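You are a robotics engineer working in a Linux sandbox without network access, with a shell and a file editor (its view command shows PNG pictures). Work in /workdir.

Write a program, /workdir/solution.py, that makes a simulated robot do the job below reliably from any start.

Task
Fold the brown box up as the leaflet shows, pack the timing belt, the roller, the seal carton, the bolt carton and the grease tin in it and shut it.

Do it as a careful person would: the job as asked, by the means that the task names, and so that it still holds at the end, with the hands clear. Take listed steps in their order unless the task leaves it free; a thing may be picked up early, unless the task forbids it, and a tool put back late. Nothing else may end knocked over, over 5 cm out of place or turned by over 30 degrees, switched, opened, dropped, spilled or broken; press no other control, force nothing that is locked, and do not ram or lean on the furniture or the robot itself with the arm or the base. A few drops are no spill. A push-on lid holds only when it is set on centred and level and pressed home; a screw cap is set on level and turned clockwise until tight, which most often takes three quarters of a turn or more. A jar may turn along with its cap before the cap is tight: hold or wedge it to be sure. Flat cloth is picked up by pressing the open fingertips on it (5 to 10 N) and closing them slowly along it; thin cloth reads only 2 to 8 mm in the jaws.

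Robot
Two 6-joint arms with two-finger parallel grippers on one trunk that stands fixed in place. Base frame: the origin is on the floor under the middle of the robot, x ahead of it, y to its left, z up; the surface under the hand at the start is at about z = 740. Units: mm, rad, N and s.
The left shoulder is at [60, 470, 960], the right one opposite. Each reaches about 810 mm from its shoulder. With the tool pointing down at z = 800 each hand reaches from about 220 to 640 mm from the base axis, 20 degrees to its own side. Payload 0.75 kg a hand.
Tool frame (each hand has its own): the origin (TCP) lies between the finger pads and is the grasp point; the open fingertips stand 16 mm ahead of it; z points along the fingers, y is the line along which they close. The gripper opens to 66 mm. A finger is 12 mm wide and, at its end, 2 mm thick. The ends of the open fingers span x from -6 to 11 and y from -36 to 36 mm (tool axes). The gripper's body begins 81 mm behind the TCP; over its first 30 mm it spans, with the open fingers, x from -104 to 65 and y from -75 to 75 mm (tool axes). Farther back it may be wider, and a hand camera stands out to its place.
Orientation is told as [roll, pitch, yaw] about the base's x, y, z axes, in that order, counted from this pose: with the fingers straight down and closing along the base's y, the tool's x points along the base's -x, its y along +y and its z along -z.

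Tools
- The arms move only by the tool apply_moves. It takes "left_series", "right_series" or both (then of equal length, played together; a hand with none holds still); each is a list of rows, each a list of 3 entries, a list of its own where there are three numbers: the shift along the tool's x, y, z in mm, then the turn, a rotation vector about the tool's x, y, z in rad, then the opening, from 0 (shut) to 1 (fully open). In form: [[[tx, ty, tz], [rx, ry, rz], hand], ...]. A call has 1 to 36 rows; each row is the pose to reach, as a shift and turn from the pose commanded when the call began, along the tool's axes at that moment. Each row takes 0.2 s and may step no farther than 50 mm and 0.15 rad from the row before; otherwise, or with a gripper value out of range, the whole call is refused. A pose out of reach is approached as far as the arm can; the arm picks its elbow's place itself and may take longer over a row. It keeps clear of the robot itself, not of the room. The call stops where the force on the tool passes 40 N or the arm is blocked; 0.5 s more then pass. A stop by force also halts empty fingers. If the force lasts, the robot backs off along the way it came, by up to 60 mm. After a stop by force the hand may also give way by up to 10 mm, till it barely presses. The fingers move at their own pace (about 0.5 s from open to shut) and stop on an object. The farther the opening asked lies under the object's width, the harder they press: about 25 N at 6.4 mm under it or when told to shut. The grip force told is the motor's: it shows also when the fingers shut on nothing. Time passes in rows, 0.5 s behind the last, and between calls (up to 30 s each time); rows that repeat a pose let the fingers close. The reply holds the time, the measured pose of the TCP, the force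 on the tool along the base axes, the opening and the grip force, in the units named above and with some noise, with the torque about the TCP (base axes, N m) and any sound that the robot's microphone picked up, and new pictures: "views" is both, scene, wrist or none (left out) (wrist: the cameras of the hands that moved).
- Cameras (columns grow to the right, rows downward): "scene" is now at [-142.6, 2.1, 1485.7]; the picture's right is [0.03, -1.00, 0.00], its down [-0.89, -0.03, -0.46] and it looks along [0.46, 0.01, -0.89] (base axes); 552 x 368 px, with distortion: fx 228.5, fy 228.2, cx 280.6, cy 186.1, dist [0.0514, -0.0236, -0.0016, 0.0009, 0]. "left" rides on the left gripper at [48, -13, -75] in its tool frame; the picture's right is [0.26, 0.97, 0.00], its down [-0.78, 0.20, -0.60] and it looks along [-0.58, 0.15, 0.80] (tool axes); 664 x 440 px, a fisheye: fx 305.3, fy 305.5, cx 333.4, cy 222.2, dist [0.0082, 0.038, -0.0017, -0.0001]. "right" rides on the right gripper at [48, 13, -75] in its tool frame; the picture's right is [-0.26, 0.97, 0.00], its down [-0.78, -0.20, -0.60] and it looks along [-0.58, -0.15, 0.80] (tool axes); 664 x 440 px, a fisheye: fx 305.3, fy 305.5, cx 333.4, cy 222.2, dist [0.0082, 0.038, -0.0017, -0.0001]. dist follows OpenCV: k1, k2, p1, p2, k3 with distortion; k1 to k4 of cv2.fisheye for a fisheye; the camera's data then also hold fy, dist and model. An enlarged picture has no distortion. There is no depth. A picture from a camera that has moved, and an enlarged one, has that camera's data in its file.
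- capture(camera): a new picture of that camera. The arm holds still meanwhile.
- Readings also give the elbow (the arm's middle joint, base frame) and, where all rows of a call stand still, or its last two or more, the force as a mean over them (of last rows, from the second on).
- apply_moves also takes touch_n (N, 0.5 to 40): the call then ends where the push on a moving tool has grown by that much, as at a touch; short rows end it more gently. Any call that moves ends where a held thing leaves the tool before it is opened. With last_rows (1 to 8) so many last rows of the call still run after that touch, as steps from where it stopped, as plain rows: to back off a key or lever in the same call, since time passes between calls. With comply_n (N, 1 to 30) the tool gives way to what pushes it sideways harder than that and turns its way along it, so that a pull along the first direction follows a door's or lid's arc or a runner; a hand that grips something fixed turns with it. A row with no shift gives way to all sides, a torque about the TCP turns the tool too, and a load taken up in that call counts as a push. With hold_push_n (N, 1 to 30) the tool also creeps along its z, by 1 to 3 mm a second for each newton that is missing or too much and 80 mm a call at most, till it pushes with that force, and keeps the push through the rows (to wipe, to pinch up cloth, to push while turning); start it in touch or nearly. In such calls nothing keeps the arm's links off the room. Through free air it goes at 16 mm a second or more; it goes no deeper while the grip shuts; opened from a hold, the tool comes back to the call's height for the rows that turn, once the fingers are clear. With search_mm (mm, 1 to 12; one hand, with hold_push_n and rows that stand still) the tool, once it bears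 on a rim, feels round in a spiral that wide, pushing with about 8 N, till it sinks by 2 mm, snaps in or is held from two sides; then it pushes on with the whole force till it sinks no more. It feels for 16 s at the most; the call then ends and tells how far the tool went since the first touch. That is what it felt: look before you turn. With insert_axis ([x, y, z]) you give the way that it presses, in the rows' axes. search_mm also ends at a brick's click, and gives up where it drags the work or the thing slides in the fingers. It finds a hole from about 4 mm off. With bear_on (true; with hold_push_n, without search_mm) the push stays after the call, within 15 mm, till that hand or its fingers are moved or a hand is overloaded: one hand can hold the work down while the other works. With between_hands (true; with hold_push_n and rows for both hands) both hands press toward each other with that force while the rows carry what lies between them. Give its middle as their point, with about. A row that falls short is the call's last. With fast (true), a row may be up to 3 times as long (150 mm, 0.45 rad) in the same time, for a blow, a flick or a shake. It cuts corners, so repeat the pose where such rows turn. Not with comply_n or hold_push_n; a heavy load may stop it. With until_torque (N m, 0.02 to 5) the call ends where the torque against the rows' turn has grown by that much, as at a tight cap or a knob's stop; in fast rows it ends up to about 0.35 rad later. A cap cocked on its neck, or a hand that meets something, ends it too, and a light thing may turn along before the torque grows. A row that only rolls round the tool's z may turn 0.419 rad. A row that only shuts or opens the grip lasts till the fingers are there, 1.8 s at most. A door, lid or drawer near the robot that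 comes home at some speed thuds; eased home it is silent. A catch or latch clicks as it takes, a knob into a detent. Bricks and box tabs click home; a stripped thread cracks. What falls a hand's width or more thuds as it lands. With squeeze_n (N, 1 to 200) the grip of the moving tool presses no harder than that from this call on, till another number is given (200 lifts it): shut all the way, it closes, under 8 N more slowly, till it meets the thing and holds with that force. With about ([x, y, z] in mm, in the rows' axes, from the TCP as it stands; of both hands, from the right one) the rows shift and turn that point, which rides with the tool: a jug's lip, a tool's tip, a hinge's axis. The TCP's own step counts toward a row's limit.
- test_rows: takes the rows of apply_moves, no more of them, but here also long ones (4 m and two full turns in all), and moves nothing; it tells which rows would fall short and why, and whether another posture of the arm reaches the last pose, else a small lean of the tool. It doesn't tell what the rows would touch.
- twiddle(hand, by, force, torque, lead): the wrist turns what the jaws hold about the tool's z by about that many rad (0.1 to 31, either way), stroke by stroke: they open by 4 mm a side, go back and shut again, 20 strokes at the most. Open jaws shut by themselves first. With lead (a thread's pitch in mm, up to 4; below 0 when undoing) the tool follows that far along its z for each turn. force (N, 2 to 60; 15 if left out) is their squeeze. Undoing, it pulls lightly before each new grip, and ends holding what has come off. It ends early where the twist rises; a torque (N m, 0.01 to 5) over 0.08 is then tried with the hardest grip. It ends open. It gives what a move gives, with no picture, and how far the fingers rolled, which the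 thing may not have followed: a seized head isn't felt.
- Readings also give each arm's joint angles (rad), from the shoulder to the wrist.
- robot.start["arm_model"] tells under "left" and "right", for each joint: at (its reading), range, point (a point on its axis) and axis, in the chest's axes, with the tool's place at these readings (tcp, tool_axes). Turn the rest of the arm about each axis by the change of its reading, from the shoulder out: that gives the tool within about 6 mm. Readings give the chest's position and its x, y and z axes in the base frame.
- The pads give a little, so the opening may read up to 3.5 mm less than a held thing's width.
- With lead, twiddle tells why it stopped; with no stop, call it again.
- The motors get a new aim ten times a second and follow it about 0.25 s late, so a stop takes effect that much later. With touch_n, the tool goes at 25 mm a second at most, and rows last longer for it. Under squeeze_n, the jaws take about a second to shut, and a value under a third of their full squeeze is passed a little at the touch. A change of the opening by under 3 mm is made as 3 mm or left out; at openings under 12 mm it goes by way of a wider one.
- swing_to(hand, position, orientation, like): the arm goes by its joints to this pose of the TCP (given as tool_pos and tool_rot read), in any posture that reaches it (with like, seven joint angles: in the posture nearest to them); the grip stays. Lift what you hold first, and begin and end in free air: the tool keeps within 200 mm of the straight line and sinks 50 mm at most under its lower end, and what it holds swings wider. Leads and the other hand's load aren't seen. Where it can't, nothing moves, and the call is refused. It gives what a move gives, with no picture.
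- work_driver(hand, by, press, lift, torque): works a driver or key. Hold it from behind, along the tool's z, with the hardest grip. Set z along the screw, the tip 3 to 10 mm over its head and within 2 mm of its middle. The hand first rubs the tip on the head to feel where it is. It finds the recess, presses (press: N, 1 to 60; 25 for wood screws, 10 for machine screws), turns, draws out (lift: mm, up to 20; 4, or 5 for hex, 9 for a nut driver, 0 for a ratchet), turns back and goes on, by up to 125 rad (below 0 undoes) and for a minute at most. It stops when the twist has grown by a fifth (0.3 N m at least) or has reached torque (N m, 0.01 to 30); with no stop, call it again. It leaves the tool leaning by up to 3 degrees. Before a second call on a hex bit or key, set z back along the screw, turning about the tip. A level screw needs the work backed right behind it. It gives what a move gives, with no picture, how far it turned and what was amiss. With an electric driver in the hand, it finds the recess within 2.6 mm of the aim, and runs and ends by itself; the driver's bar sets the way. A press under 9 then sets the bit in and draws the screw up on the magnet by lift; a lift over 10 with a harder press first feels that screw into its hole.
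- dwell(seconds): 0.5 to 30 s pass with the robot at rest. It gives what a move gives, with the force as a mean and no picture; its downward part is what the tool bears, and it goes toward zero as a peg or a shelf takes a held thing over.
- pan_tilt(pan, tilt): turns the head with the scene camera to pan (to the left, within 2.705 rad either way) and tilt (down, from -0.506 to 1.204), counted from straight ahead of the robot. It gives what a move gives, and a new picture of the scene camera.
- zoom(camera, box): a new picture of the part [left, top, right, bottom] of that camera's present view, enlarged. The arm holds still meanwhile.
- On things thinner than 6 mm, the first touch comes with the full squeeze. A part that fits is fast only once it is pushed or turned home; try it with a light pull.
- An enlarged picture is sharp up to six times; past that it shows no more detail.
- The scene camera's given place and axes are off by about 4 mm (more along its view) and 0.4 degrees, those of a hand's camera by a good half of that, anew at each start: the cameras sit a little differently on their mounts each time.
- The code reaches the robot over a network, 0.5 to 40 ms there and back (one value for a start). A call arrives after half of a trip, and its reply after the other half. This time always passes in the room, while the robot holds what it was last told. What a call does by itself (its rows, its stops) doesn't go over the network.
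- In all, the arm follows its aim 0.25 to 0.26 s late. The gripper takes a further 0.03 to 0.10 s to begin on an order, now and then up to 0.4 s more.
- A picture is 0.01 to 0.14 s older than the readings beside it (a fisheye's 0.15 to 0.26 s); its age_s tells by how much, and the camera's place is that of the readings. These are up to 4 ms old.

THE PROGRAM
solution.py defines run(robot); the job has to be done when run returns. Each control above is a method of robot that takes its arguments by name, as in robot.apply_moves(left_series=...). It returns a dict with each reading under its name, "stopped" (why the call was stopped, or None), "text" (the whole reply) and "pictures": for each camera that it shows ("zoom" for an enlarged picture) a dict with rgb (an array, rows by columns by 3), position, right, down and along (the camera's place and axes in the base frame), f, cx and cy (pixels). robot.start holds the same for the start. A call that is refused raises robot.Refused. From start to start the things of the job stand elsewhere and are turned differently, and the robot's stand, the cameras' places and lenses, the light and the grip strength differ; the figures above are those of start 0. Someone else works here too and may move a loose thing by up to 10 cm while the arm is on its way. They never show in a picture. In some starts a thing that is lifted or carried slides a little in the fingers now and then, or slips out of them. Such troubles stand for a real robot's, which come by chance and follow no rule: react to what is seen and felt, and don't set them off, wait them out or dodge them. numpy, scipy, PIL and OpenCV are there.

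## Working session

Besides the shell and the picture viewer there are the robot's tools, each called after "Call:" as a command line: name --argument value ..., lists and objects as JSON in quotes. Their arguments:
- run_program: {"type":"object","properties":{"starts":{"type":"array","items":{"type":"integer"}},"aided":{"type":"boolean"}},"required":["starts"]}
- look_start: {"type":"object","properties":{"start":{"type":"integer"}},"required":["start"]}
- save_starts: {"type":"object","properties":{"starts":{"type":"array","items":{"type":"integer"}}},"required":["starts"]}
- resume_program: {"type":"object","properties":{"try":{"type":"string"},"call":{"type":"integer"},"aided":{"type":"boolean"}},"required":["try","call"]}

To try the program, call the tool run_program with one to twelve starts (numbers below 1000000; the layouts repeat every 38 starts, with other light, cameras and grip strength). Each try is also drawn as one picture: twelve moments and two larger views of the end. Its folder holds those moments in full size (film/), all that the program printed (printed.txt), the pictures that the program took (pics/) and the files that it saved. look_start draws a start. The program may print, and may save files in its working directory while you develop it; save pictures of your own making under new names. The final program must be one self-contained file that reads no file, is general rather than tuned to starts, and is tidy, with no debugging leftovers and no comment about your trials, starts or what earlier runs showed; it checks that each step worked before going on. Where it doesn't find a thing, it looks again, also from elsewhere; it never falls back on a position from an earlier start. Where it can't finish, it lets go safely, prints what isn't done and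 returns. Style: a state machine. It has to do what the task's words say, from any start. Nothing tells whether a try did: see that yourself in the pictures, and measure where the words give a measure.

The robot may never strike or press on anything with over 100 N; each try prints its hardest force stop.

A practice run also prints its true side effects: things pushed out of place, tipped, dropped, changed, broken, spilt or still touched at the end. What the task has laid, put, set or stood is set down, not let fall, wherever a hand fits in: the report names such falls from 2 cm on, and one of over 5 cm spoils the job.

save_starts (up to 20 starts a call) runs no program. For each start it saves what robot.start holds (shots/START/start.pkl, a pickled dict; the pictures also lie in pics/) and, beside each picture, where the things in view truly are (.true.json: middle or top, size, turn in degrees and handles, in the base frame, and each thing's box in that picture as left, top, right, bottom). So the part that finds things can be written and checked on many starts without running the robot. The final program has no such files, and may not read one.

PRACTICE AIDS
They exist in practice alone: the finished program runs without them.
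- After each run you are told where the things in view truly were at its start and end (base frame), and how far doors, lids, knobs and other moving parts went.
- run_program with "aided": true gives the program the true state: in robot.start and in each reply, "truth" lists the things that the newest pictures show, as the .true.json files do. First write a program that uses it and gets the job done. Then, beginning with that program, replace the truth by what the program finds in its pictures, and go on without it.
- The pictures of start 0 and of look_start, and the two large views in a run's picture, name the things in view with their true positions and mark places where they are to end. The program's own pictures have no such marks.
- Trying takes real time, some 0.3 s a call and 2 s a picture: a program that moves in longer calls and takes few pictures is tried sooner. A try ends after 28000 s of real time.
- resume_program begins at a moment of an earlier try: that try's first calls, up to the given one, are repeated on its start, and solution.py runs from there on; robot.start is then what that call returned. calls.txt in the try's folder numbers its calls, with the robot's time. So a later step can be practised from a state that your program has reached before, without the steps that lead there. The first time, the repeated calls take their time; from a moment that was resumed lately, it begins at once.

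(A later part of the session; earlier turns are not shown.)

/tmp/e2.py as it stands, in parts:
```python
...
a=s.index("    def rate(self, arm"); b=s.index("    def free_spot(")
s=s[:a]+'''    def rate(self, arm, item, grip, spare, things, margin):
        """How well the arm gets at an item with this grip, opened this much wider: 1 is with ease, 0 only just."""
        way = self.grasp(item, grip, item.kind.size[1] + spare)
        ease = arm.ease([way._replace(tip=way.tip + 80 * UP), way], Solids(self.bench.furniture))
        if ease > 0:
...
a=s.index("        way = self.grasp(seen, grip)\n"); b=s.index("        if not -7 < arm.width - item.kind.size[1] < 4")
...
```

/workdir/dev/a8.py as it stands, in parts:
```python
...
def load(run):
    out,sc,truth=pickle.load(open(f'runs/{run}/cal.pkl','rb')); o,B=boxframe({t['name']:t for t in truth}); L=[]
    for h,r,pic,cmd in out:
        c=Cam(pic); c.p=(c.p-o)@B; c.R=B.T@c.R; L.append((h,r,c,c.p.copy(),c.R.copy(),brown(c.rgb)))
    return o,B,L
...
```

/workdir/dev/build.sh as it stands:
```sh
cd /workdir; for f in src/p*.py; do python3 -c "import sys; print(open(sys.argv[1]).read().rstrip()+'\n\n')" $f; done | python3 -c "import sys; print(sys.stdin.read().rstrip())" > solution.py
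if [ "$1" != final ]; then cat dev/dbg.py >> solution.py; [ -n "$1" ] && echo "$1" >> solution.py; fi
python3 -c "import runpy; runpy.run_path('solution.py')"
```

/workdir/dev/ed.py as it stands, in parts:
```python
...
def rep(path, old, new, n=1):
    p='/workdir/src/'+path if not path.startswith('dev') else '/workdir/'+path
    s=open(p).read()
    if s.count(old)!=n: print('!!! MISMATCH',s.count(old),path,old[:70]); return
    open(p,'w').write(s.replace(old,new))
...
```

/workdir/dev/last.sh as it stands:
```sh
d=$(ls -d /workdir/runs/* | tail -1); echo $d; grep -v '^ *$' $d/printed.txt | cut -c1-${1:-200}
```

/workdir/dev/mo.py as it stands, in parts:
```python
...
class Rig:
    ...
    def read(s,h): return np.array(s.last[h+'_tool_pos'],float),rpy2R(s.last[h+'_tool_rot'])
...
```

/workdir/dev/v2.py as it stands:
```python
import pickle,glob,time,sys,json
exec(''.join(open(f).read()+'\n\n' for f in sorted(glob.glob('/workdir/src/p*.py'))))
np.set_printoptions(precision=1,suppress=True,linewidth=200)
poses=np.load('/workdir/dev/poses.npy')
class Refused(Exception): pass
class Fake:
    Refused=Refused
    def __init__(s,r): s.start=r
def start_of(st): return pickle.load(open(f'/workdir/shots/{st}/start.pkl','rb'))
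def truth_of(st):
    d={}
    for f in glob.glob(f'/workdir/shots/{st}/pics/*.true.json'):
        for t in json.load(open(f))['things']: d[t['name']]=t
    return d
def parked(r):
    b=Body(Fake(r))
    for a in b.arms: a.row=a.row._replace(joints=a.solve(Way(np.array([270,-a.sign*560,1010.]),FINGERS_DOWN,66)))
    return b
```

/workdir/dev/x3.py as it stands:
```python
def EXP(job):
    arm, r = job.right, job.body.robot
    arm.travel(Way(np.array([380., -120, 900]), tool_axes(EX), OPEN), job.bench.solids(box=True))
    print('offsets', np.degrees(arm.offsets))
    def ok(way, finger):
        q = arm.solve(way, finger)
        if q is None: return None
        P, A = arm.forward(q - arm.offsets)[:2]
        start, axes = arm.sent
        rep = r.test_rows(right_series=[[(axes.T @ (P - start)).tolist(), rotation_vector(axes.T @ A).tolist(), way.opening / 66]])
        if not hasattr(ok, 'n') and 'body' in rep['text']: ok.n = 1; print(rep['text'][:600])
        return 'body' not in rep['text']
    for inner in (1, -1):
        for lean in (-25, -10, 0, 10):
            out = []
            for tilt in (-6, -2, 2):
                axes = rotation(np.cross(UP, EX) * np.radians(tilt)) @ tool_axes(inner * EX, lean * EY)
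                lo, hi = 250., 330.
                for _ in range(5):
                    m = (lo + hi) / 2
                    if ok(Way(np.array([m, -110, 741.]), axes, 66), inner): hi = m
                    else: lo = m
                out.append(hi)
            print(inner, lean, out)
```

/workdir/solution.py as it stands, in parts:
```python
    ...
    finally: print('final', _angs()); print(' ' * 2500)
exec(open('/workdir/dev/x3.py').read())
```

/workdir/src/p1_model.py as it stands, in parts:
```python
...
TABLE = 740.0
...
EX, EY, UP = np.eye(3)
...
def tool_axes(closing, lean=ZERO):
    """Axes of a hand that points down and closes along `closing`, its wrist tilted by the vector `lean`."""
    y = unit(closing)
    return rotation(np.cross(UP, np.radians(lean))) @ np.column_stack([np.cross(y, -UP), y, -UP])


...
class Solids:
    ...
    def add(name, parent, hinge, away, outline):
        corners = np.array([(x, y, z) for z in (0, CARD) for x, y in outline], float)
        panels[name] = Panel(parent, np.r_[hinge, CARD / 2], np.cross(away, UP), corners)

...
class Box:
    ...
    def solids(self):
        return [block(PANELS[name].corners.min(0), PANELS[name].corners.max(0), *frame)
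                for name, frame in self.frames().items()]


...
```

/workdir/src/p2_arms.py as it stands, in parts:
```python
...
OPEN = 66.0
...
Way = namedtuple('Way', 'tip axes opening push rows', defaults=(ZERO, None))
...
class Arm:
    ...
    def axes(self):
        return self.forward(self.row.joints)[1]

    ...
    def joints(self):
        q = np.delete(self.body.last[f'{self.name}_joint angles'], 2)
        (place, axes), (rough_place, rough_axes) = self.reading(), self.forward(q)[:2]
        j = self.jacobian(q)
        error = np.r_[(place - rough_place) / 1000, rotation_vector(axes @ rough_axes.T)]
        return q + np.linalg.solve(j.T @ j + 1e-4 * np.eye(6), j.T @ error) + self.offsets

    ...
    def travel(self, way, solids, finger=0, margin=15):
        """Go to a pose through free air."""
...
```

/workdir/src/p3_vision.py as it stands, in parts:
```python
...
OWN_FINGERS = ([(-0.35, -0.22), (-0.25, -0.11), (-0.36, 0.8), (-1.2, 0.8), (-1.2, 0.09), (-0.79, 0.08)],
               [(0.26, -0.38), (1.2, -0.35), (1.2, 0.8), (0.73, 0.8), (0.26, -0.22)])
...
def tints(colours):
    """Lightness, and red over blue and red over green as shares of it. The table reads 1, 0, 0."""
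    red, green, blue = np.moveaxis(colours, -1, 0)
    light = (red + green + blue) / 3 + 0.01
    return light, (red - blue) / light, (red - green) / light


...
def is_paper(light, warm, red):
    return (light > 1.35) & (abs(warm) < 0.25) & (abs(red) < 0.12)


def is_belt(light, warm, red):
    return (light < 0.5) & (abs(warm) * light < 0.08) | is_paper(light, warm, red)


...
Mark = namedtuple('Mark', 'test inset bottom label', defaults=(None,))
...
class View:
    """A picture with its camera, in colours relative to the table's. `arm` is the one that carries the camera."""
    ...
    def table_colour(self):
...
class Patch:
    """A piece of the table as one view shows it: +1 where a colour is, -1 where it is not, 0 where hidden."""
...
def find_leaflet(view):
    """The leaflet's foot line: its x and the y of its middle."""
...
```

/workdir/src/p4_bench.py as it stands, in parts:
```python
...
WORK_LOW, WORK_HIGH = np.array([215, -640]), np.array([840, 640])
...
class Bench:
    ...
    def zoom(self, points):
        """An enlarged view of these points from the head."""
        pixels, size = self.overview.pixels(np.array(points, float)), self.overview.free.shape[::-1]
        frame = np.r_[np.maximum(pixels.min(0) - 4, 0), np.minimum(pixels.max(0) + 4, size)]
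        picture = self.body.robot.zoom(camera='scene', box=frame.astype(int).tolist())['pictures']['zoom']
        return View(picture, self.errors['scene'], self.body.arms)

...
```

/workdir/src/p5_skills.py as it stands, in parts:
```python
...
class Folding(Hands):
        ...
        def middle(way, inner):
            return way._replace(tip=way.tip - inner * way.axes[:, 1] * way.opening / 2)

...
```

```bash
cd /workdir; sh dev/last.sh 400; ls runs/090_start5/pics | grep png | sed -n 28,40p | tr '\n' ' '; sed -n '/^def find_item/,/^def find_leaflet/p' src/p3_vision.py; sed -n '/^class Patch/,/^def box_patch/p' src/p3_vision.py; sed -n 1,55p src/p3_vision.py
```

```text
/workdir/runs/095_start5
restored /workdir/runs/090_start5/st_467.3_282.pkl 467.3
offsets [-0.8 -0.5  0.5  3.5  0.1  3.3]
right hand would fall short: row 1 (row 1: the arm would meet the robot's body; short by 16.0 mm and 0.035 rad; no clear posture reaches the last pose from here; it does with the tool turned by [-0.052, 0.227, 0.105] rad about the base axes)
1 -25 [300.0, 292.5, 287.5]
1 -10 [297.5, 290.0, 285.0]
1 0 [297.5, 290.0, 282.5]
1 10 [295.0, 287.5, 282.5]
-1 -25 [252.5, 252.5, 252.5]
-1 -10 [252.5, 252.5, 252.5]
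-1 0 [252.5, 252.5, 252.5]
-1 10 [252.5, 252.5, 252.5]
final fs=92 ffe=-40 fbe=-40
064_left.png 067_zoom.png 068_scene.png 069_zoom.png 070_zoom.png 071_zoom.png 073_zoom.png 074_zoom.png 077_right.png 082_zoom.png 083_zoom.png 085_right.png 090_zoom.png def find_item(view, name, low, high, screen):
    """The item of this name within a part of the table, or None. Pictures on the `screen` don't count."""
    kind, mark, shadow, found = KINDS[name], MARKS[name], view.flatten(screen), []
    wide = Patch(view, np.subtract(low, 60), np.add(high, 60), 2, mark.test)
    area = (kind.size[0] - 2 * mark.inset) * (kind.size[1] - 2 * mark.inset)
    for blob in wide.blobs(0.4 * area):
        middle = wide.ground[blob].mean(0)
        if blob.sum() * 4 > 4 * area or outside(shadow[hull(shadow)], middle[:2]) < 0:
            continue
        foot = middle + (view.place - middle) * (mark.bottom + kind.size[2]) / 2 / (view.place[2] - TABLE)
        patch = Patch(view, middle[:2] - 0.9 * kind.size[0] - 10, middle[:2] + 0.9 * kind.size[0] + 10, 1, mark.test)
        shape = max(patch.blobs(0), key=np.sum, default=None)
        if shape is None or (shape & patch.marked).sum() < 0.55 * (shape & patch.known).sum():
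            continue
        patch.marked, patch.known = shape, patch.known | shape
        patch.votes = patch.vote()

        def placed(x):
            return Item(name, (x[0], x[1], TABLE), x[2])

        def score(x):
            return patch.score([placed(x).corners(mark.inset, mark.bottom)])

        turning = kind.shape != 'round'
        start = max((np.r_[foot[:2], turn] for turn in np.radians(np.arange(0, 180 if turning else 1, 6))), key=score)
        item = placed(climb(score, start, (2, 2, 0.04 * turning)))
        common, in_view = patch.agreement([item.corners(mark.inset, mark.bottom)])
        top = grid(item.foot - 15, item.foot + 15, 2) + kind.size[2] * UP
        labelled = not mark.label or mark.label(*tints(view.sample(view.pixels(top))[0])).mean() > 0.3
        if common > 0.72 and in_view > 0.6 and labelled and np.all((item.foot[:2] > low) & (item.foot[:2] < high)):
            found.append((common, item))
    return max(found, key=lambda entry: entry[0])[1] if found else None


def find_leaflet(view):
class Patch:
    """A piece of the table as one view shows it: +1 where a colour is, -1 where it is not, 0 where hidden."""

    def __init__(self, view, low, high, step, test):
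        self.view, self.step, self.ground = view, step, grid(low, high, step)
        colours, free = view.sample(view.pixels(self.ground))
        tint = tints(colours)
        self.marked = test(*tint)
        self.known = free & view.shows(self.ground) & (self.marked | (tint[0] > 0.4))
        self.marked &= self.known
        self.votes = self.vote()

    def vote(self):
        return cv2.GaussianBlur(np.float32(2 * self.marked - 1) * self.known, (0, 0), 1.2) * self.step ** 2

    def cover(self, bodies):
        cover = np.zeros(self.known.shape, np.uint8)
        for corners in bodies:
            cells = (self.view.flatten(corners) - self.ground[0, 0, :2])[:, ::-1] / self.step
            cv2.fillConvexPoly(cover, cv2.convexHull(np.int32(cells * 16)), 1, shift=4)
        return cover

    def score(self, bodies):
        return self.votes[self.cover(bodies) > 0].sum()

    def agreement(self, bodies):
        """The share of the bodies' outline and of the colour near it that is common to both, and the share in view."""
        cover = self.cover(bodies)
        near = cv2.dilate(cover, np.ones((1 + 2 * round(12 / self.step),) * 2, np.uint8)) > 0
        seen = (cover > 0) & self.known
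        return (seen & self.marked).sum() / max(1, (seen | near & self.marked).sum()), seen.sum() / max(1, cover.sum())

    def blobs(self, smallest):
        """Masks of the coloured regions of at least this area, with their print and holes filled."""
        closed = cv2.morphologyEx(np.uint8(self.marked), cv2.MORPH_CLOSE, np.ones((1 + 2 * round(3 / self.step),) * 2))
        for contour in cv2.findContours(closed, cv2.RETR_EXTERNAL, cv2.CHAIN_APPROX_SIMPLE)[0]:
            if cv2.contourArea(cv2.convexHull(contour)) * self.step ** 2 > smallest:
                yield cv2.fillConvexPoly(np.zeros_like(closed), cv2.convexHull(contour), 1) > 0


def box_patch(view, box, margin, step):
# ------------------------------------------------------------------------------------------- pictures

# Where the open fingers stand in the right hand's picture, in rad from its middle; the left one is mirrored.
OWN_FINGERS = ([(-0.35, -0.22), (-0.25, -0.11), (-0.36, 0.8), (-1.2, 0.8), (-1.2, 0.09), (-0.79, 0.08)],
               [(0.26, -0.38), (1.2, -0.35), (1.2, 0.8), (0.73, 0.8), (0.26, -0.22)])

Edges = namedtuple('Edges', 'panels flat normals pixels')


def tints(colours):
    """Lightness, and red over blue and red over green as shares of it. The table reads 1, 0, 0."""
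    red, green, blue = np.moveaxis(colours, -1, 0)
    light = (red + green + blue) / 3 + 0.01
    return light, (red - blue) / light, (red - green) / light


def is_card(light, warm, red):
    return (light > 0.4) & (warm > 0.22) & (warm < 0.95) & (red > 0.15 * warm) & (red < 0.7 * warm)


def is_table(light, warm, red):
    return (light > 0.55) & (light < 1.5) & (abs(warm) < 0.13) & (abs(red) < 0.1)


def is_paper(light, warm, red):
    return (light > 1.35) & (abs(warm) < 0.25) & (abs(red) < 0.12)


def is_belt(light, warm, red):
    return (light < 0.5) & (abs(warm) * light < 0.08) | is_paper(light, warm, red)


def is_green(light, warm, red):
    return (light > 0.3) & (red < -0.13) & (red < warm - 0.02)


def is_red(light, warm, red):
    return (light > 0.3) & (red > 0.5) & (red > 0.75 * warm)


def is_yellow(light, warm, red):
    return (light > 0.5) & (warm - 2 * red > 0.35) & (warm > 0.5) & (red > -0.15)


# The part of each item that is told by its colour: how far inside its outline, and from which height up.
Mark = namedtuple('Mark', 'test inset bottom label', defaults=(None,))
MARKS = {
    'timing belt': Mark(is_belt, 0, 0, is_paper),
    'roller': Mark(is_green, 7.5, 26),
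    'seal carton': Mark(is_red, 0, 0),
    'bolt carton': Mark(is_yellow, 0, 0),
    'grease tin': Mark(is_green, 0, 16),
}
```

```bash
cd /workdir; python3 - <<'EOF'
s=open('dev/x3.py').read()
s=s.replace("    for inner in (1, -1):\n","    for inner in (1, -1):\n        arm.travel(Way(np.array([330., -120, 900]), tool_axes(inner * EX), OPEN), job.bench.solids(box=True)); print(arm.row.joints.round(2).tolist())\n")
s=s.replace("return 'body' not in rep['text']","if 'short' in rep['text'] and 'body' not in rep['text']: print(rep['text'][:200])\n        return 'short' not in rep['text']")
s=s.replace("(-25, -10, 0, 10)","(-25, -10, 10)")
open('dev/x3.py','w').write(s)
EOF
sh dev/build.sh "exec(open('/workdir/dev/x3.py').read())"
```

```text
(no output)
```

Call:
resume_program --try "090_start5" --call 264 --aided true

```text
start 5: the program ran to its end; ended at 483 s after 93 calls; force stops 0; side effects: none; picture: runs/096_start5/film.png
truly, at the start (base frame, mm): brown box middle [308.0, -122.0, 741.0], turned 1.0 degrees; timing belt middle [408.0, -385.0, 753.0], turned -127.0 degrees; brown box inside top [308.0, -120.0, 743.0], turned 1.0 degrees; roller middle [512.0, -302.0, 753.0], turned -93.0 degrees; seal carton middle [299.0, 355.0, 751.0], turned -32.0 degrees; bolt carton middle [604.0, 267.0, 752.0], turned -135.0 degrees; grease tin middle [457.0, 260.0, 752.0], turned -174.0 degrees; brown box front wall middle [309.0, -238.0, 741.0], turned to -0.0 degrees (shut 90.0, open 0.0); brown box lid middle [304.0, 104.0, 741.0], turned to 0.0 degrees (shut 90.0, open 0.0); brown box right front ear middle [435.0, -238.0, 741.0], turned to -0.0 degrees (shut 90.0, open 0.0); brown box lid flap middle [303.0, 210.0, 741.0], turned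 to 0.0 degrees (shut 90.0, open 0.0); brown box wall top middle [310.0, -265.0, 741.0], turned to -0.0 degrees (shut 90.0, open 0.0); brown box right side middle [433.0, -120.0, 741.0], turned to 0.0 degrees (shut 90.0, open 0.0); brown box inner wall middle [310.0, -292.0, 741.0], turned to 0.0 degrees (shut 90.0, open 0.0); brown box right lid wing middle [420.0, 109.0, 741.0], turned to 0.0 degrees (shut 90.0, open 0.0); brown box left lid wing middle [188.0, 106.0, 741.0], turned to 0.0 degrees (shut 90.0, open 0.0)
truly, at the end (base frame, mm): brown box middle [388.0, -64.0, 741.0], turned -1.0 degrees; timing belt middle [404.0, -464.0, 753.0], turned 180.0 degrees; brown box inside top [388.0, -62.0, 743.0], turned -1.0 degrees; roller middle [564.0, -321.0, 753.0], turned -95.0 degrees; seal carton middle [367.0, 409.0, 751.0], turned -90.0 degrees; bolt carton middle [548.0, 387.0, 752.0], turned -90.0 degrees; grease tin middle [467.0, 387.0, 752.0], turned -173.0 degrees; brown box front wall middle [387.0, -180.0, 742.0], turned to 0.1 degrees (shut 90.0, open 0.0); brown box left front ear middle [261.0, -180.0, 742.0], turned to 0.0 degrees (shut 90.0, open 0.0); brown box left side middle [262.0, -63.0, 742.0], turned to 0.2 degrees (shut 90.0, open 0.0); brown box wall top middle [387.0, -207.0, 742.0], turned to -0.0 degrees (shut 90.0, open 0.0); brown box inner wall middle [386.0, -234.0, 742.0], turned to -0.0 degrees (shut 90.0, open 0.0); brown box right side middle [489.0, -65.0, 766.0], turned to 91.6 degrees (shut 90.0, open 0.0); brown box right front ear middle [507.0, -176.0, 766.0], turned to -40.1 degrees (shut 90.0, open 0.0); brown box back wall middle [389.0, 52.0, 742.0], turned to 0.0 degrees (shut 90.0, open 0.0); brown box left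 back ear middle [264.0, 53.0, 742.0], turned to 0.2 degrees (shut 90.0, open 0.0)
truly, parts that move: brown box front wall turns from 90 (shut) to 0 (open) degrees: -0 at the start, -0 to 0.1 on the way, 0.1 at the end; brown box lid turns from 90 (shut) to 0 (open) degrees: 0 at the start, 0 to 0 on the way, 0 at the end; brown box right front ear turns from 90 (shut) to 0 (open) degrees: -0 at the start, -40.1 to -0 on the way, -40.1 at the end; brown box lid flap turns from 90 (shut) to 0 (open) degrees: 0 at the start, 0 to 0.3 on the way, 0.3 at the end; brown box wall top turns from 90 (shut) to 0 (open) degrees: -0 at the start, -0 to -0 on the way, -0 at the end; brown box right side turns from 90 (shut) to 0 (open) degrees: 0 at the start, 0 to 91.6 on the way, 91.6 at the end; brown box inner wall turns from 90 (shut) to 0 (open) degrees: 0 at the start, 0 to 0 on the way, -0 at the end; brown box right lid wing turns from 90 (shut) to 0 (open) degrees: 0 at the start, 0 to 0 on the way, 0 at the end
```

View /workdir/runs/090_start5/pics/077_right.png

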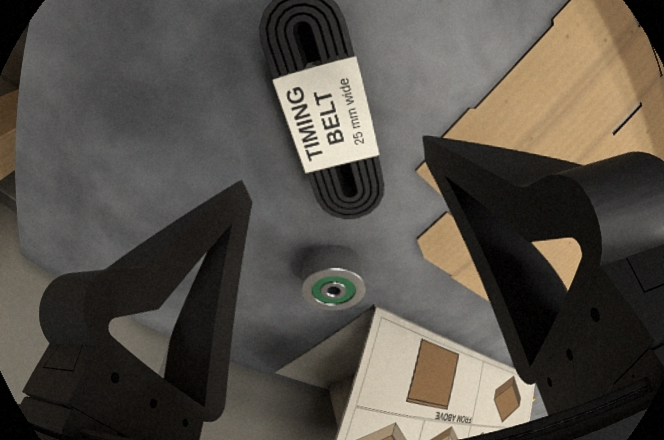

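```bash
cd /workdir; sh dev/last.sh 300; cat dev/h.py; sed -n '/^class View/,/^def misfit/p' src/p3_vision.py
```

```text
/workdir/runs/096_start5
restored /workdir/runs/090_start5/st_467.3_282.pkl 467.3
offsets [-0.8 -0.5  0.5  3.5  0.1  3.3]
[0.91, 0.35, 1.58, 0.0, 1.21, 2.48]
right hand would fall short: row 1 (row 1: the arm would meet the robot's body; short by 22.0 mm and 0.052 rad; no clear posture reaches the last pose from here; it does with the tool turned by [-0.052, 0.227, 0.105] rad about the base axes)
1 -25 [300.0, 292.5, 287.5]
1 -10 [297.5, 292.5, 285.0]
1 10 [297.5, 290.0, 282.5]
[0.92, 0.37, 1.55, 0.0, 1.22, -0.65]
-1 -25 [300.0, 295.0, 287.5]
-1 -10 [300.0, 292.5, 285.0]
-1 10 [297.5, 290.0, 282.5]
final fs=92 ffe=-40
exec(open('/workdir/dev/v2.py').read())
from PIL import Image
_d=open('/workdir/dev/dbg.py').read()
_N=[0]; _SEEN={}
exec(_d[_d.index('def _restore'):_d.index('_attempt0 =')])
def job_of(f):
    d=pickle.load(open(f,'rb')); job=Job(Fake(d['last'])); _restore(job,d); return job
def pic(run,n):
    f=glob.glob(f'/workdir/runs/{run}*/pics/{n}_*.png')[0]
    d=json.load(open(f[:-3]+'json')); d['rgb']=np.array(Image.open(f).convert('RGB')); return d
def zview(job,run,n): return View(pic(run,n),job.bench.errors['scene'],job.body.arms)
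def load_look(run,k):
    d=pickle.load(open(glob.glob(f'/workdir/runs/{run}*/look{k:03d}.pkl')[0],'rb')); views=[]
    for x in d['views']:
        v=View.__new__(View); v.__dict__.update(x); v.rgb=cv2.imdecode(x['rgb'],1); v.free=np.float32(cv2.imdecode(x['free'],0))
        v.arm=None if x['name']=='scene' else type('A',(),dict(sign=1 if x['name']=='right' else -1,name=x['name']))()
        v.colours=cv2.GaussianBlur(v.rgb.astype(np.float32),(0,0),0.6); v.colours/=v.table_colour(); views.append(v)
    d['views']=views; d['box']=Box(*d['got'][0],d['got'][1]); d['before']=Box(*d['place'],d['angles']); return d
def overlay(v,box,size=(660,440)):
    im=cv2.resize(v.rgb,None,fx=2,fy=2,interpolation=cv2.INTER_CUBIC)
    if box:
        for c in box.corners():
            for p in v.pixels(c): 
                if np.abs(p).max()<2000: cv2.circle(im,tuple(np.int32(p*2+.5).tolist()),2,(0,255,0),-1)
    return cv2.resize(im,size,interpolation=cv2.INTER_AREA)
class View:
    """A picture with its camera, in colours relative to the table's. `arm` is the one that carries the camera."""

    def __init__(self, picture, errors, arms, arm=None):
        self.arm, self.name = arm, arm.name if arm else 'scene'
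        self.focal = np.array([picture['f'], picture.get('fy', picture['f'])])
        self.centre, self.lens = np.array([picture['cx'], picture['cy']]), picture.get('dist', np.zeros(5))
        u, _, v = np.linalg.svd(np.column_stack([picture['right'], picture['down'], picture['along']]))
        self.given = np.array(picture['position'], float), u @ v
        if arm:
            self.joints = arm.joints() - arm.offsets
            place, axes = arm.forward(self.joints)[:2]
            self.given = (self.given[0] - place) @ axes, axes.T @ self.given[1]
        self.correct(errors)
        self.free = self.unhidden(picture['rgb'].shape[:2], [other for other in arms if other is not arm])
        self.colours = cv2.GaussianBlur(picture['rgb'].astype(np.float32), (0, 0), 0.6)
        self.colours /= self.table_colour()

    def correct(self, errors):
        """Place the camera. The errors are its shift and turn, and for a hand's camera the joints' zero errors."""
        self.place, self.axes = self.given[0] + errors[:3], rotation(errors[3:6]) @ self.given[1]
        if self.arm:
            place, axes = self.arm.forward(self.joints + errors[6:])[:2]
            self.place, self.axes = place + axes @ self.place, axes @ self.axes

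    def pixels(self, points):
        seen, k = (points - self.place) @ self.axes, self.lens
        if self.arm:
            radius = np.hypot(seen[..., :1], seen[..., 1:2]) + 1e-9
            angle = np.arctan2(radius, seen[..., 2:])
            flat = seen[..., :2] / radius * angle * np.polyval([*k[::-1], 1], angle ** 2)
        else:
            flat = seen[..., :2] / np.maximum(seen[..., 2:], 1)
            flat = flat * np.polyval([k[4], k[1], k[0], 1], np.minimum((flat ** 2).sum(-1, keepdims=True), 3))
        return flat * self.focal + self.centre

    def flatten(self, points):
        """Where the rays through these points meet the table."""
        rays = points - self.place
        return self.place[:2] + rays[..., :2] * (TABLE - self.place[2]) / np.minimum(rays[..., 2:], -10)

    def unhidden(self, shape, arms):
        free = np.ones(shape, np.float32)
        if self.arm:
            free[:] = 0
            cv2.circle(free, tuple(self.centre.astype(int).tolist()), int(1.05 * self.focal[0]), 1, -1)
            for finger in OWN_FINGERS:
                cv2.fillPoly(free, [np.int32(finger * self.focal * (self.arm.sign, 1) + self.centre)], 0)
        ring = heading(np.arange(0, 360, 36)).T
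        for *centre, radius in np.vstack([arm.spheres() for arm in arms]):
            ray = unit(centre - self.place)
            if ray @ self.axes[:, 2] > 0.3:
                across = unit(np.cross(ray, self.axes[:, 0]))
                limb = centre + (radius + 5) * ring @ [across, np.cross(ray, across)]
                cv2.fillConvexPoly(free, np.int32(self.pixels(limb)), 0)
        return free

    def hide(self, corners):
        pixels = self.pixels(corners)
        if np.abs(pixels).max() < 2000:
            cv2.fillConvexPoly(self.free, cv2.convexHull(np.int32(pixels)), 0)

    def sample(self, pixels):
        """The colours at these pixels, and whether nothing of the robot covers them."""
        colours, free = (cv2.remap(layer, pixels.astype(np.float32), None, cv2.INTER_LINEAR)
                         for layer in (self.colours, self.free))
        return colours, free > 0.99

    def shows(self, ground):
        """Whether points on the table are in front of the robot's platform and not seen too flatly."""
        edge = self.flatten(np.array([PLATFORM_EDGE + 8, 0, PLATFORM_TOP]))[0]
        reach = np.linalg.norm(ground[..., :2] - self.place[:2], axis=-1)
        return (ground[..., 0] > edge) & (reach < 2.2 * (self.place[2] - TABLE))

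    def table_colour(self):
        ground = grid((230, -480), (800, 560), 6)
        colours, free = self.sample(self.pixels(ground))
        colours = colours[free & self.shows(ground) & (colours.sum(-1) > 150)]
        if len(colours) < 50:
            raise Trouble(f'the {self.name} camera sees too little of the table')
        warm = tints(colours)[1]
        return np.percentile(colours[warm < np.percentile(warm, 10) + 0.07], 45, axis=0)

    # ---- the box's outline

    def rim(self, box):
        """Points on the box's silhouette: their panels, their flat coordinates, their shadows, the way out."""
        rows, polygons = [], []
        for index, (panel, corners) in enumerate(zip(PANELS.values(), box.corners())):
            ring = hull(self.flatten(corners))
            polygons.append(self.flatten(corners[ring]))
            for a, b, out in zip(ring, np.roll(ring, -1), outward(polygons[-1])):
                length = np.linalg.norm(corners[b] - corners[a])
                share = np.arange(3, length - 2.5, 4)[:, None] / length
                rows.append(np.hstack([share * 0 + index, panel.corners[a] + share * (panel.corners[b] - panel.corners[a]),
                                       self.flatten(corners[a] + share * (corners[b] - corners[a])), share * 0 + out]))
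        rows = np.vstack(rows)
        for polygon, step in product(polygons, (1, 5)):
            rows = rows[outside(polygon, rows[:, 4:6] + step * rows[:, 6:]) > 0]
        rows = rows[self.shows(rows[:, 4:6])]
        return rows[:, 0].astype(int), rows[:, 1:4], rows[:, 4:6], rows[:, 6:]

    def edges(self, box, reach):
        """Where the card ends in the picture, within `reach` pixels of where it is expected to."""
        panels, flat, shadows, out = self.rim(box)
        if not len(panels):
            return Edges(panels, flat, shadows, shadows)
        here, along, beyond = (self.pixels(np.c_[shadows + step, np.full(len(out), TABLE)])
                               for step in (0, out[:, ::-1] * (1, -1), out))
        normals = (along - here)[:, ::-1] * (1, -1) / np.linalg.norm(along - here, axis=1)[:, None]
        normals *= np.sign((normals * (beyond - here)).sum(1))[:, None]
        steps, each = np.arange(-reach - 3, reach + 3.1, 0.5), np.arange(len(here))
        colours, free = self.sample(here[:, None] + normals[:, None] * steps[:, None])
        fall = -gaussian_filter1d(colours[..., 0] - colours[..., 2], 1.5, axis=1, order=1)
        peak = 6 + np.argmax((fall * np.roll(free, 6, 1) * np.roll(free, -6, 1))[:, 6:-6], axis=1)
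        before, top, after = (fall[each, peak + k] for k in (-1, 0, 1))
        shift = (before - after) / (2 * (before - 2 * top + after) - 1e-9)
        light, warm, _ = tints(colours[each, peak + 6])
        good = (free[each, peak - 6] & free[each, peak + 6] & is_card(*tints(colours[each, peak - 6]))
                & (warm < 0.2) & (light > 0.45) & (abs(shift) < 1))
        found = here + normals * (steps[peak] + shift / 2)[:, None]
        return Edges(panels[good], flat[good], normals[good], found[good])


def misfit(box, views, edges):
```

```bash
cd /workdir; ls; ls dev; ls notes* 2>/dev/null; ls runs/001*/pics | head -20; for f in runs/00[1-3]*/pics/*zoom.png; do python3 -c "
from PIL import Image; import sys; print(sys.argv[1], Image.open(sys.argv[1]).size)" $f; done | head
```

```text
dev
pics
runs
shots
solution.py
src
start0
a10.py
a11.py
a12.py
a13.py
a14.py
a15.py
a16.py
a17.py
a5.py
a6.py
a7.py
a8.py
a9.py
b1.py
b2.py
b3.py
b4.py
base.py
build.sh
c1.py
cal_obs.pkl
cam.py
dbg.py
e1.py
e10.py
e11.py
e12.py
e13.py
e14.py
e15.py
e16.py
e17.py
e18.py
e19.py
e2.py
e20.py
e21.py
e22.py
e23.py
e24.py
e25.py
e26.py
e27.py
e28.py
e29.py
e3.py
e30.py
e31.py
e32.py
e33.py
e34.py
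e35.py
e36.py
e37.py
e38.py
e39.py
e4.py
e40.py
e41.py
e5.py
e6.py
e7.py
e8.py
e9.py
ed.py
fold.py
h.py
kin.py
last.sh
lib0.py
lid.py
log.sh
mk.sh
mo.py
mont.py
mv.sh
o.png
pack.py
poses.npy
v1.py
v2.py
x1.py
x2.py
x3.py
zm.py
runs/002_start0/pics/001_zoom.png (552, 372)
runs/002_start0/pics/002_zoom.png (552, 372)
runs/002_start0/pics/003_zoom.png (552, 372)
runs/002_start0/pics/004_zoom.png (552, 372)
runs/002_start0/pics/005_zoom.png (552, 372)
runs/002_start0/pics/006_zoom.png (552, 372)
runs/002_start0/pics/007_zoom.png (664, 664)
runs/002_start0/pics/008_zoom.png (664, 664)
runs/002_start0/pics/009_zoom.png (664, 664)
runs/003_start0/pics/034_zoom.png (552, 372)ls: cannot access 'runs/001*/pics': No such file or directory
Exception ignored on flushing sys.stdout:
BrokenPipeError: [Errno 32] Broken pipe
Exception ignored on flushing sys.stdout:
BrokenPipeError: [Errno 32] Broken pipe
Exception ignored on flushing sys.stdout:
BrokenPipeError: [Errno 32] Broken pipe
```

```bash
cd /workdir; python3 -c "
from PIL import Image; import glob
fs=sorted(glob.glob('runs/002_start0/pics/00[1-6]_zoom.png'))
im=Image.new('RGB',(552*3,372*2))
for i,f in enumerate(fs): im.paste(Image.open(f),(i%3*552,i//3*372))
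im.save('/tmp/a.png')"
```

```text
(no output)
```

View /tmp/a.png

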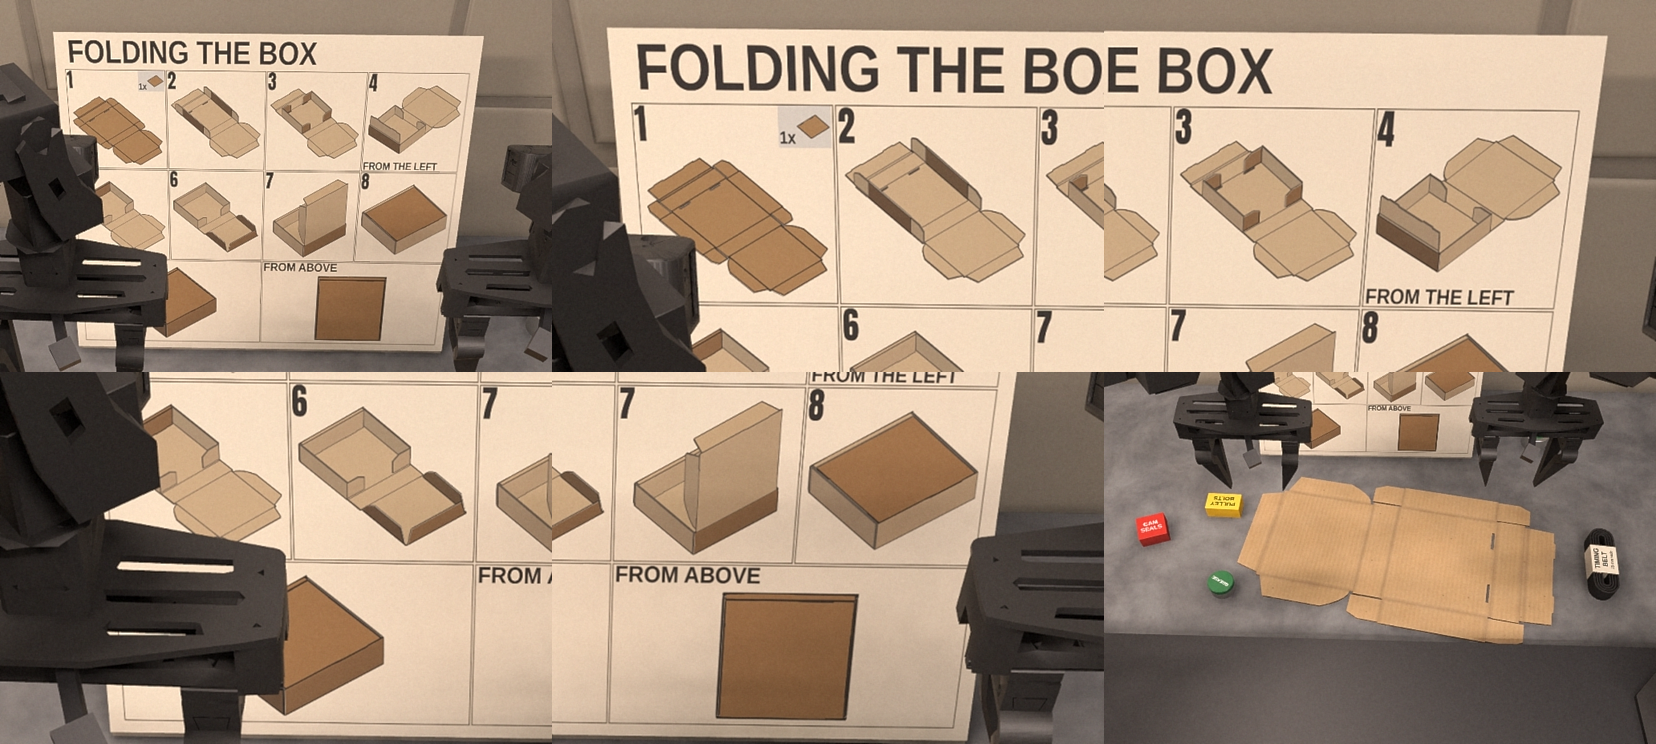

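```bash
cd /workdir; cat dev/v2.py | head -30; cat runs/090_start5/pics/077_right.json | head -c 900; echo; grep -n "^6[0-9] " runs/090_start5/calls.txt | cut -c1-150 | head; ls runs/090_start5/*.pkl | grep st_ | head -5
```

```text
import pickle,glob,time,sys,json
exec(''.join(open(f).read()+'\n\n' for f in sorted(glob.glob('/workdir/src/p*.py'))))
np.set_printoptions(precision=1,suppress=True,linewidth=200)
poses=np.load('/workdir/dev/poses.npy')
class Refused(Exception): pass
class Fake:
    Refused=Refused
    def __init__(s,r): s.start=r
def start_of(st): return pickle.load(open(f'/workdir/shots/{st}/start.pkl','rb'))
def truth_of(st):
    d={}
    for f in glob.glob(f'/workdir/shots/{st}/pics/*.true.json'):
        for t in json.load(open(f))['things']: d[t['name']]=t
    return d
def parked(r):
    b=Body(Fake(r))
    for a in b.arms: a.row=a.row._replace(joints=a.solve(Way(np.array([270,-a.sign*560,1010.]),FINGERS_DOWN,66)))
    return b
{"position": [374.3, -413.0, 915.1], "right": [-0.6973, 0.7161, -0.0302], "down": [0.5687, 0.5785, 0.5847], "along": [0.4361, 0.3905, -0.8108], "f": 305.3, "cx": 333.4, "cy": 222.2, "fy": 305.5, "dist": [0.0082, 0.038, -0.0017, -0.0001], "model": "fisheye", "age_s": 0.217}
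60:60 107.9 s apply_moves
61:61 108.8 s apply_moves
62:62 110.2 s apply_moves
63:63 113.3 s apply_moves
64:64 114.1 s apply_moves
65:65 114.1 s zoom
66:66 114.4 s zoom
67:67 117.9 s apply_moves
68:68 118.8 s apply_moves
69:69 120.2 s apply_moves
runs/090_start5/st_0.7_372.pkl
runs/090_start5/st_103.8_280.pkl
runs/090_start5/st_11.2_281.pkl
runs/090_start5/st_114.1_284.pkl
runs/090_start5/st_124.1_284.pkl
```

```bash
cd /workdir; cat >> dev/h.py <<'EOF'
def wview(f):
    d=json.load(open(f[:-3]+'json')); rgb=np.array(Image.open(f).convert('RGB')); v=View.__new__(View); name='right' if 'right' in f else 'left'
    v.arm=type('A',(),dict(sign=1 if name=='right' else -1,name=name))(); v.name=name; v.rgb=rgb
    v.focal=np.array([d['f'],d['fy']]); v.centre=np.array([d['cx'],d['cy']]); v.lens=d['dist']; v.place=np.array(d['position']); v.axes=np.column_stack([d['right'],d['down'],d['along']])
    free=np.zeros(rgb.shape[:2],np.float32); cv2.circle(free, tuple(v.centre.astype(int).tolist()), int(1.05 * v.focal[0]), 1, -1)
    for finger in OWN_FINGERS: cv2.fillPoly(free, [np.int32(finger * v.focal * (v.arm.sign, 1) + v.centre)], 0)
    v.free=free; v.colours=cv2.GaussianBlur(rgb.astype(np.float32),(0,0),0.6); v.colours/=v.table_colour(); return v
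EOF
cat > dev/t1.py <<'EOF'
exec(open('/workdir/dev/h.py').read())
ims=[]
for n in ('077','085'):
    v=wview(f'runs/090_start5/pics/{n}_right.png'); print(np.percentile(v.rgb[v.free>0]/v.colours[v.free>0].clip(0.01),50,axis=0))
    l,w,r=tints(v.colours); m=is_belt(l,w,r)*v.free
    ims.append(np.vstack([np.uint8(np.clip(l*160,0,255)),np.uint8(m*255)]))
    for y,x in ((30,280),(190,370),(100,150),(50,170),(260,310),(20,450),(100,230)): print(n,y,x,round(float(l[y,x]),2), v.rgb[y,x])
Image.fromarray(np.hstack(ims)).resize((996,660)).save('/tmp/a.png')
EOF
python3 dev/t1.py
```

```text
[91.3 91.3 89.7]
077 30 280 0.43 [40 39 38]
077 190 370 0.19 [10  8  7]
077 100 150 0.78 [71 68 70]
077 50 170 0.98 [88 89 89]
077 260 310 0.5 [46 45 44]
077 20 450 1.48 [135 134 131]
077 100 230 0.9 [82 81 80]
[85.7 85.9 84.3]
085 30 280 0.35 [30 32 30]
085 190 370 0.53 [53 47 48]
085 100 150 0.8 [67 66 66]
085 50 170 0.96 [81 82 81]
085 260 310 0.46 [38 41 37]
085 20 450 1.45 [125 124 121]
085 100 230 0.9 [75 75 76]
```

View /tmp/a.png

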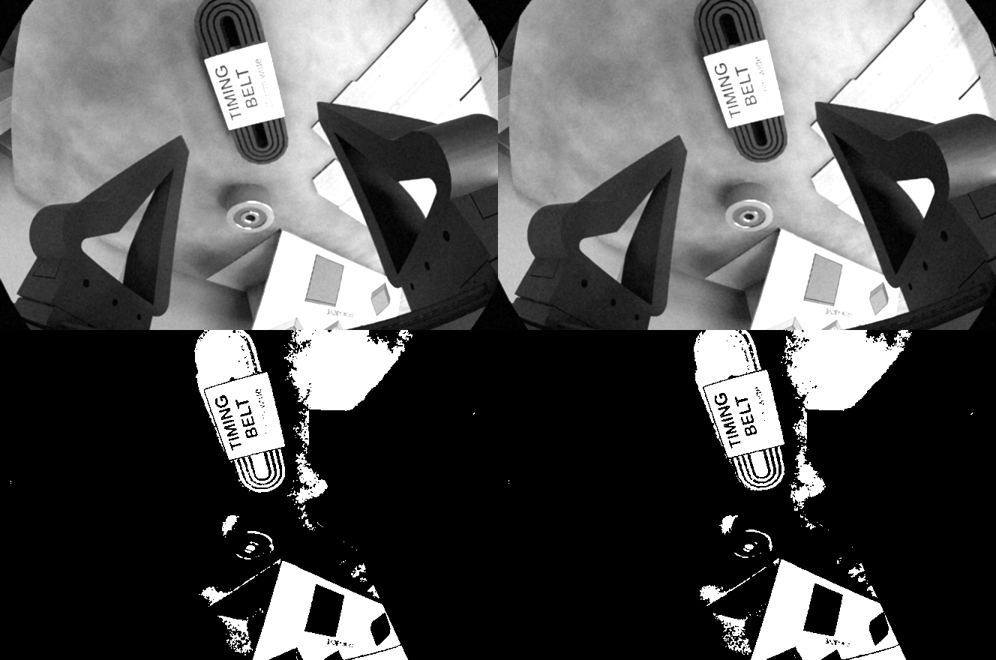

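```bash
cd /workdir; cat dev/ed.py; python3 - <<'EOF'
exec(open('/workdir/dev/ed.py').read())
# belt
rep(C,'''def is_belt(light, warm, red):
    return (light < 0.5) & (abs(warm) * light < 0.08) | is_paper(light, warm, red)''','''def is_black(light, warm, red):
    return (light < 0.5) & (abs(warm) * light < 0.08)''')
rep(C,"Mark(is_belt,","Mark(is_black,")
rep(C,'''# The part of each item that is told by its colour: how far inside its outline, and from which height up.''',
'''# The part of an item that is told by its colour: how far inside its outline, from which height up, the band round it.''')
rep(C,'''def find_item(view, name''','''def item_patch(view, low, high, step, mark):
    """Where an item's colour is; a band's colour counts only between two parts of that."""
    patch = Patch(view, low, high, step, mark.test)
    if mark.label:
        reach = 42 / step
        far_off = cv2.distanceTransform(np.uint8(~patch.marked), cv2.DIST_L2, 5) > reach
        between = cv2.distanceTransform(np.uint8(~far_off), cv2.DIST_L2, 5) > reach
        patch.marked |= between & Patch(view, low, high, step, mark.label).marked
    return patch


def find_item(view, name''')
rep(C,"wide = Patch(view, np.subtract(low, 60), np.add(high, 60), 2, mark.test)","wide = item_patch(view, np.subtract(low, 60), np.add(high, 60), 2, mark)")
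rep(C,"patch = Patch(view, middle[:2] - 0.9 * kind.size[0] - 10, middle[:2] + 0.9 * kind.size[0] + 10, 1, mark.test)","patch = item_patch(view, middle[:2] - 0.9 * kind.size[0] - 10, middle[:2] + 0.9 * kind.size[0] + 10, 1, mark)")
EOF
cat > dev/t1.py <<'EOF'
exec(open('/workdir/dev/h.py').read())
far=np.array([(2000,0,740),(2001,0,740),(2000,1,740)],float)
for f in sorted(glob.glob('runs/090*/pics/*_right.png')+glob.glob('runs/090*/pics/*_left.png')+glob.glob('runs/08[0-6]*/pics/*_right.png')):
    tf=f[:-3]+'true.json'
    v=None
    try: T={t['name']:t for t in json.load(open(tf))['things']}
    except Exception: T={}
    d=json.load(open(f[:-3]+'json'))
    if abs(d['position'][1])<250: continue
    v=wview(f); p=v.place[:2]+v.axes[:2,2]*60
    it=find_item(v,'timing belt',p-130,p+130,far)
    if it: print(f,it.foot,round(np.degrees(it.turn)),T.get('timing belt',{}).get('centre'))
EOF
python3 dev/t1.py; grep -h "spot [rl] timing" runs/090*/printed.txt runs/08[0-6]*/printed.txt; ls dev/v*.py; sed -n 1,40p dev/v1.py | cut -c1-200
```

```text
import sys
def rep(path, old, new, n=1):
    p='/workdir/src/'+path if not path.startswith('dev') else '/workdir/'+path
    s=open(p).read()
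    if s.count(old)!=n: print('!!! MISMATCH',s.count(old),path,old[:70]); return
    open(p,'w').write(s.replace(old,new))
A,B,C,D,E,F='p1_model.py','p2_arms.py','p3_vision.py','p4_bench.py','p5_skills.py','p6_job.py'
runs/081_start13/pics/744_right.png [ 564.7 -486.   740. ] 50 None
runs/081_start13/pics/758_right.png [ 563.1 -484.7  740. ] 50 None
runs/082_start13/pics/758_right.png [ 566.6 -484.8  740. ] 49 None
runs/090_start0/pics/029_right.png [ 372.7 -415.9  740. ] 174 None
runs/090_start0/pics/076_right.png [ 371.2 -415.3  740. ] 172 None
runs/090_start19/pics/078_right.png [ 497.2 -429.3  740. ] 158 None
runs/090_start5/pics/077_right.png [ 408.4 -395.8  740. ] 59 None
runs/090_start5/pics/085_right.png [ 408.5 -396.8  740. ] 61 None
runs/090_start5/pics/094_right.png [ 407.7 -396.9  740. ] 60 None
  spot r timing belt [ 372.9 -411.8  740. ] [-4.1  1.2  0. ]
  spot r timing belt [ 507.6 -427.6  740. ] [13.6  2.4  0.9]
  spot r timing belt [ 359.2 -325.6  740. ] [-48.8  59.4 -32.4]
  spot r timing belt [ 353.2 -332.5  740. ] [-54.8  52.5 -33.6]
  spot r timing belt [ 403.7 -384.6  740. ] [-4.3  0.4 -0.1]
  spot r timing belt [ 579.2 -471.1  740. ] [ 8.2  4.9 -0.3]
  spot r timing belt [ 577.3 -468.3  740. ] [8.3 4.7 0.9]
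  spot r timing belt [ 580.  -470.7  740. ] [9.  5.3 0.3]
dev/v1.py
dev/v2.py
import pickle,glob,time,sys
exec(''.join(open(f'/workdir/src/{f}').read()+'\n\n' for f in ('p1_model.py','p2_arms.py','p3_vision.py')))
np.set_printoptions(precision=2,suppress=True,linewidth=200)
poses=np.load('/workdir/dev/poses.npy')
class Fake:
    def __init__(s,r): s.start=r
def body_at(r): return Body(Fake(r))
def parked(r):
    b=body_at(r)
    for a in b.arms: a.row=a.row._replace(joints=a.solve(Way(np.array([270,-a.sign*560,1010.]),FINGERS_DOWN,66)))
    return b
```

```bash
cd /workdir; ls runs | sed 's/_.*//' | uniq -c | awk '$1>2' | tr '\n' ' '; d=$(ls runs | sed 's/_.*//' | uniq -c | awk '$1>5{print $2}' | tail -1); ls runs/${d}_* -d | tr '\n' ' '; r=$(ls -d runs/${d}_* | head -1); ls $r $r/pics | head -40 | tr '\n' ' '
```

```text
      6 070       4 071       4 072       4 090 runs/070_start10 runs/070_start13 runs/070_start19 runs/070_start23 runs/070_start25 runs/070_start5 runs/070_start10: calls.txt film film.png pics printed.txt solution.py st.pkl sv.pkl  runs/070_start10/pics: 000_left.json 000_left.png 000_right.json 000_right.png 000_scene.json 000_scene.png 002_scene.json 002_scene.png 003_zoom.json 003_zoom.png 004_zoom.json 004_zoom.png 005_zoom.json 005_zoom.png 
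```

```bash
cd /workdir; cat > dev/t2.py <<'EOF'
exec(open('/workdir/dev/h.py').read())
import os
seen=set()
for d in sorted(glob.glob('runs/06[5-9]*')+glob.glob('runs/07[0-2]*')+glob.glob('runs/090*')):
    st=int(d.split('start')[1])
    if st in seen or not os.path.exists(f'shots/{st}'): continue
    fs=sorted(glob.glob(d+'/pics/*zoom.png'))[:3]
    if len(fs)<3: continue
    seen.add(st); b=parked(start_of(st)); T=truth_of(st).get('timing belt'); out=[]
    vs=[]
    for f in fs:
        p=json.load(open(f[:-3]+'json')); p['rgb']=np.array(Image.open(f).convert('RGB')); vs.append(View(p,np.zeros(6),b.arms))
    lf=find_leaflet(vs[0]); sheet = np.r_[lf, TABLE] + [(x, y, z) for x, z in ((0, 0), (135, 280)) for y in (-205, 205)]
    for v in vs:
        it=find_item(v,'timing belt',WORK_LOW,WORK_HIGH,sheet)
        out.append(None if not it else (it.foot[:2]-T['centre'][:2] if T else it.foot[:2]).round().tolist()+[round((np.degrees(it.turn)-(T['yaw'] if T else 0)+90)%180-90)])
    print(st,lf,out)
EOF
python3 dev/t2.py; ls shots | tr '\n' ' '
```

```text
10 [574. -52.] [None, [2.0, 3.0, 1], [2.0, 3.0, 1]]
13 [628. 136.] [None, [10.0, 7.0, 2], [10.0, 8.0, 0]]
19 [580.  71.] [None, [9.0, 2.0, 0], [9.0, 2.0, 0]]
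23 [676. 180.] [None, [4.0, 11.0, 0], [3.0, 12.0, 1]]
25 [622. -73.] [None, [6.0, -3.0, 1], [5.0, -3.0, 0]]
5 [530. 116.] [None, [-6.0, -0.0, 0], [-7.0, -1.0, 0]]
3 [664.  24.] [[-4.0, 3.0, 0], [-5.0, 3.0, 0], None]
0 [632.  -5.] [[1.0, -3.0, 0], [1.0, -3.0, -1], None]
12 [684.  46.] [[5.0, -4.0, 0], [5.0, -5.0, 0], None]
0 1 10 11 12 13 14 15 16 17 18 19 2 20 21 22 23 24 25 3 4 5 6 7 8 9 
```

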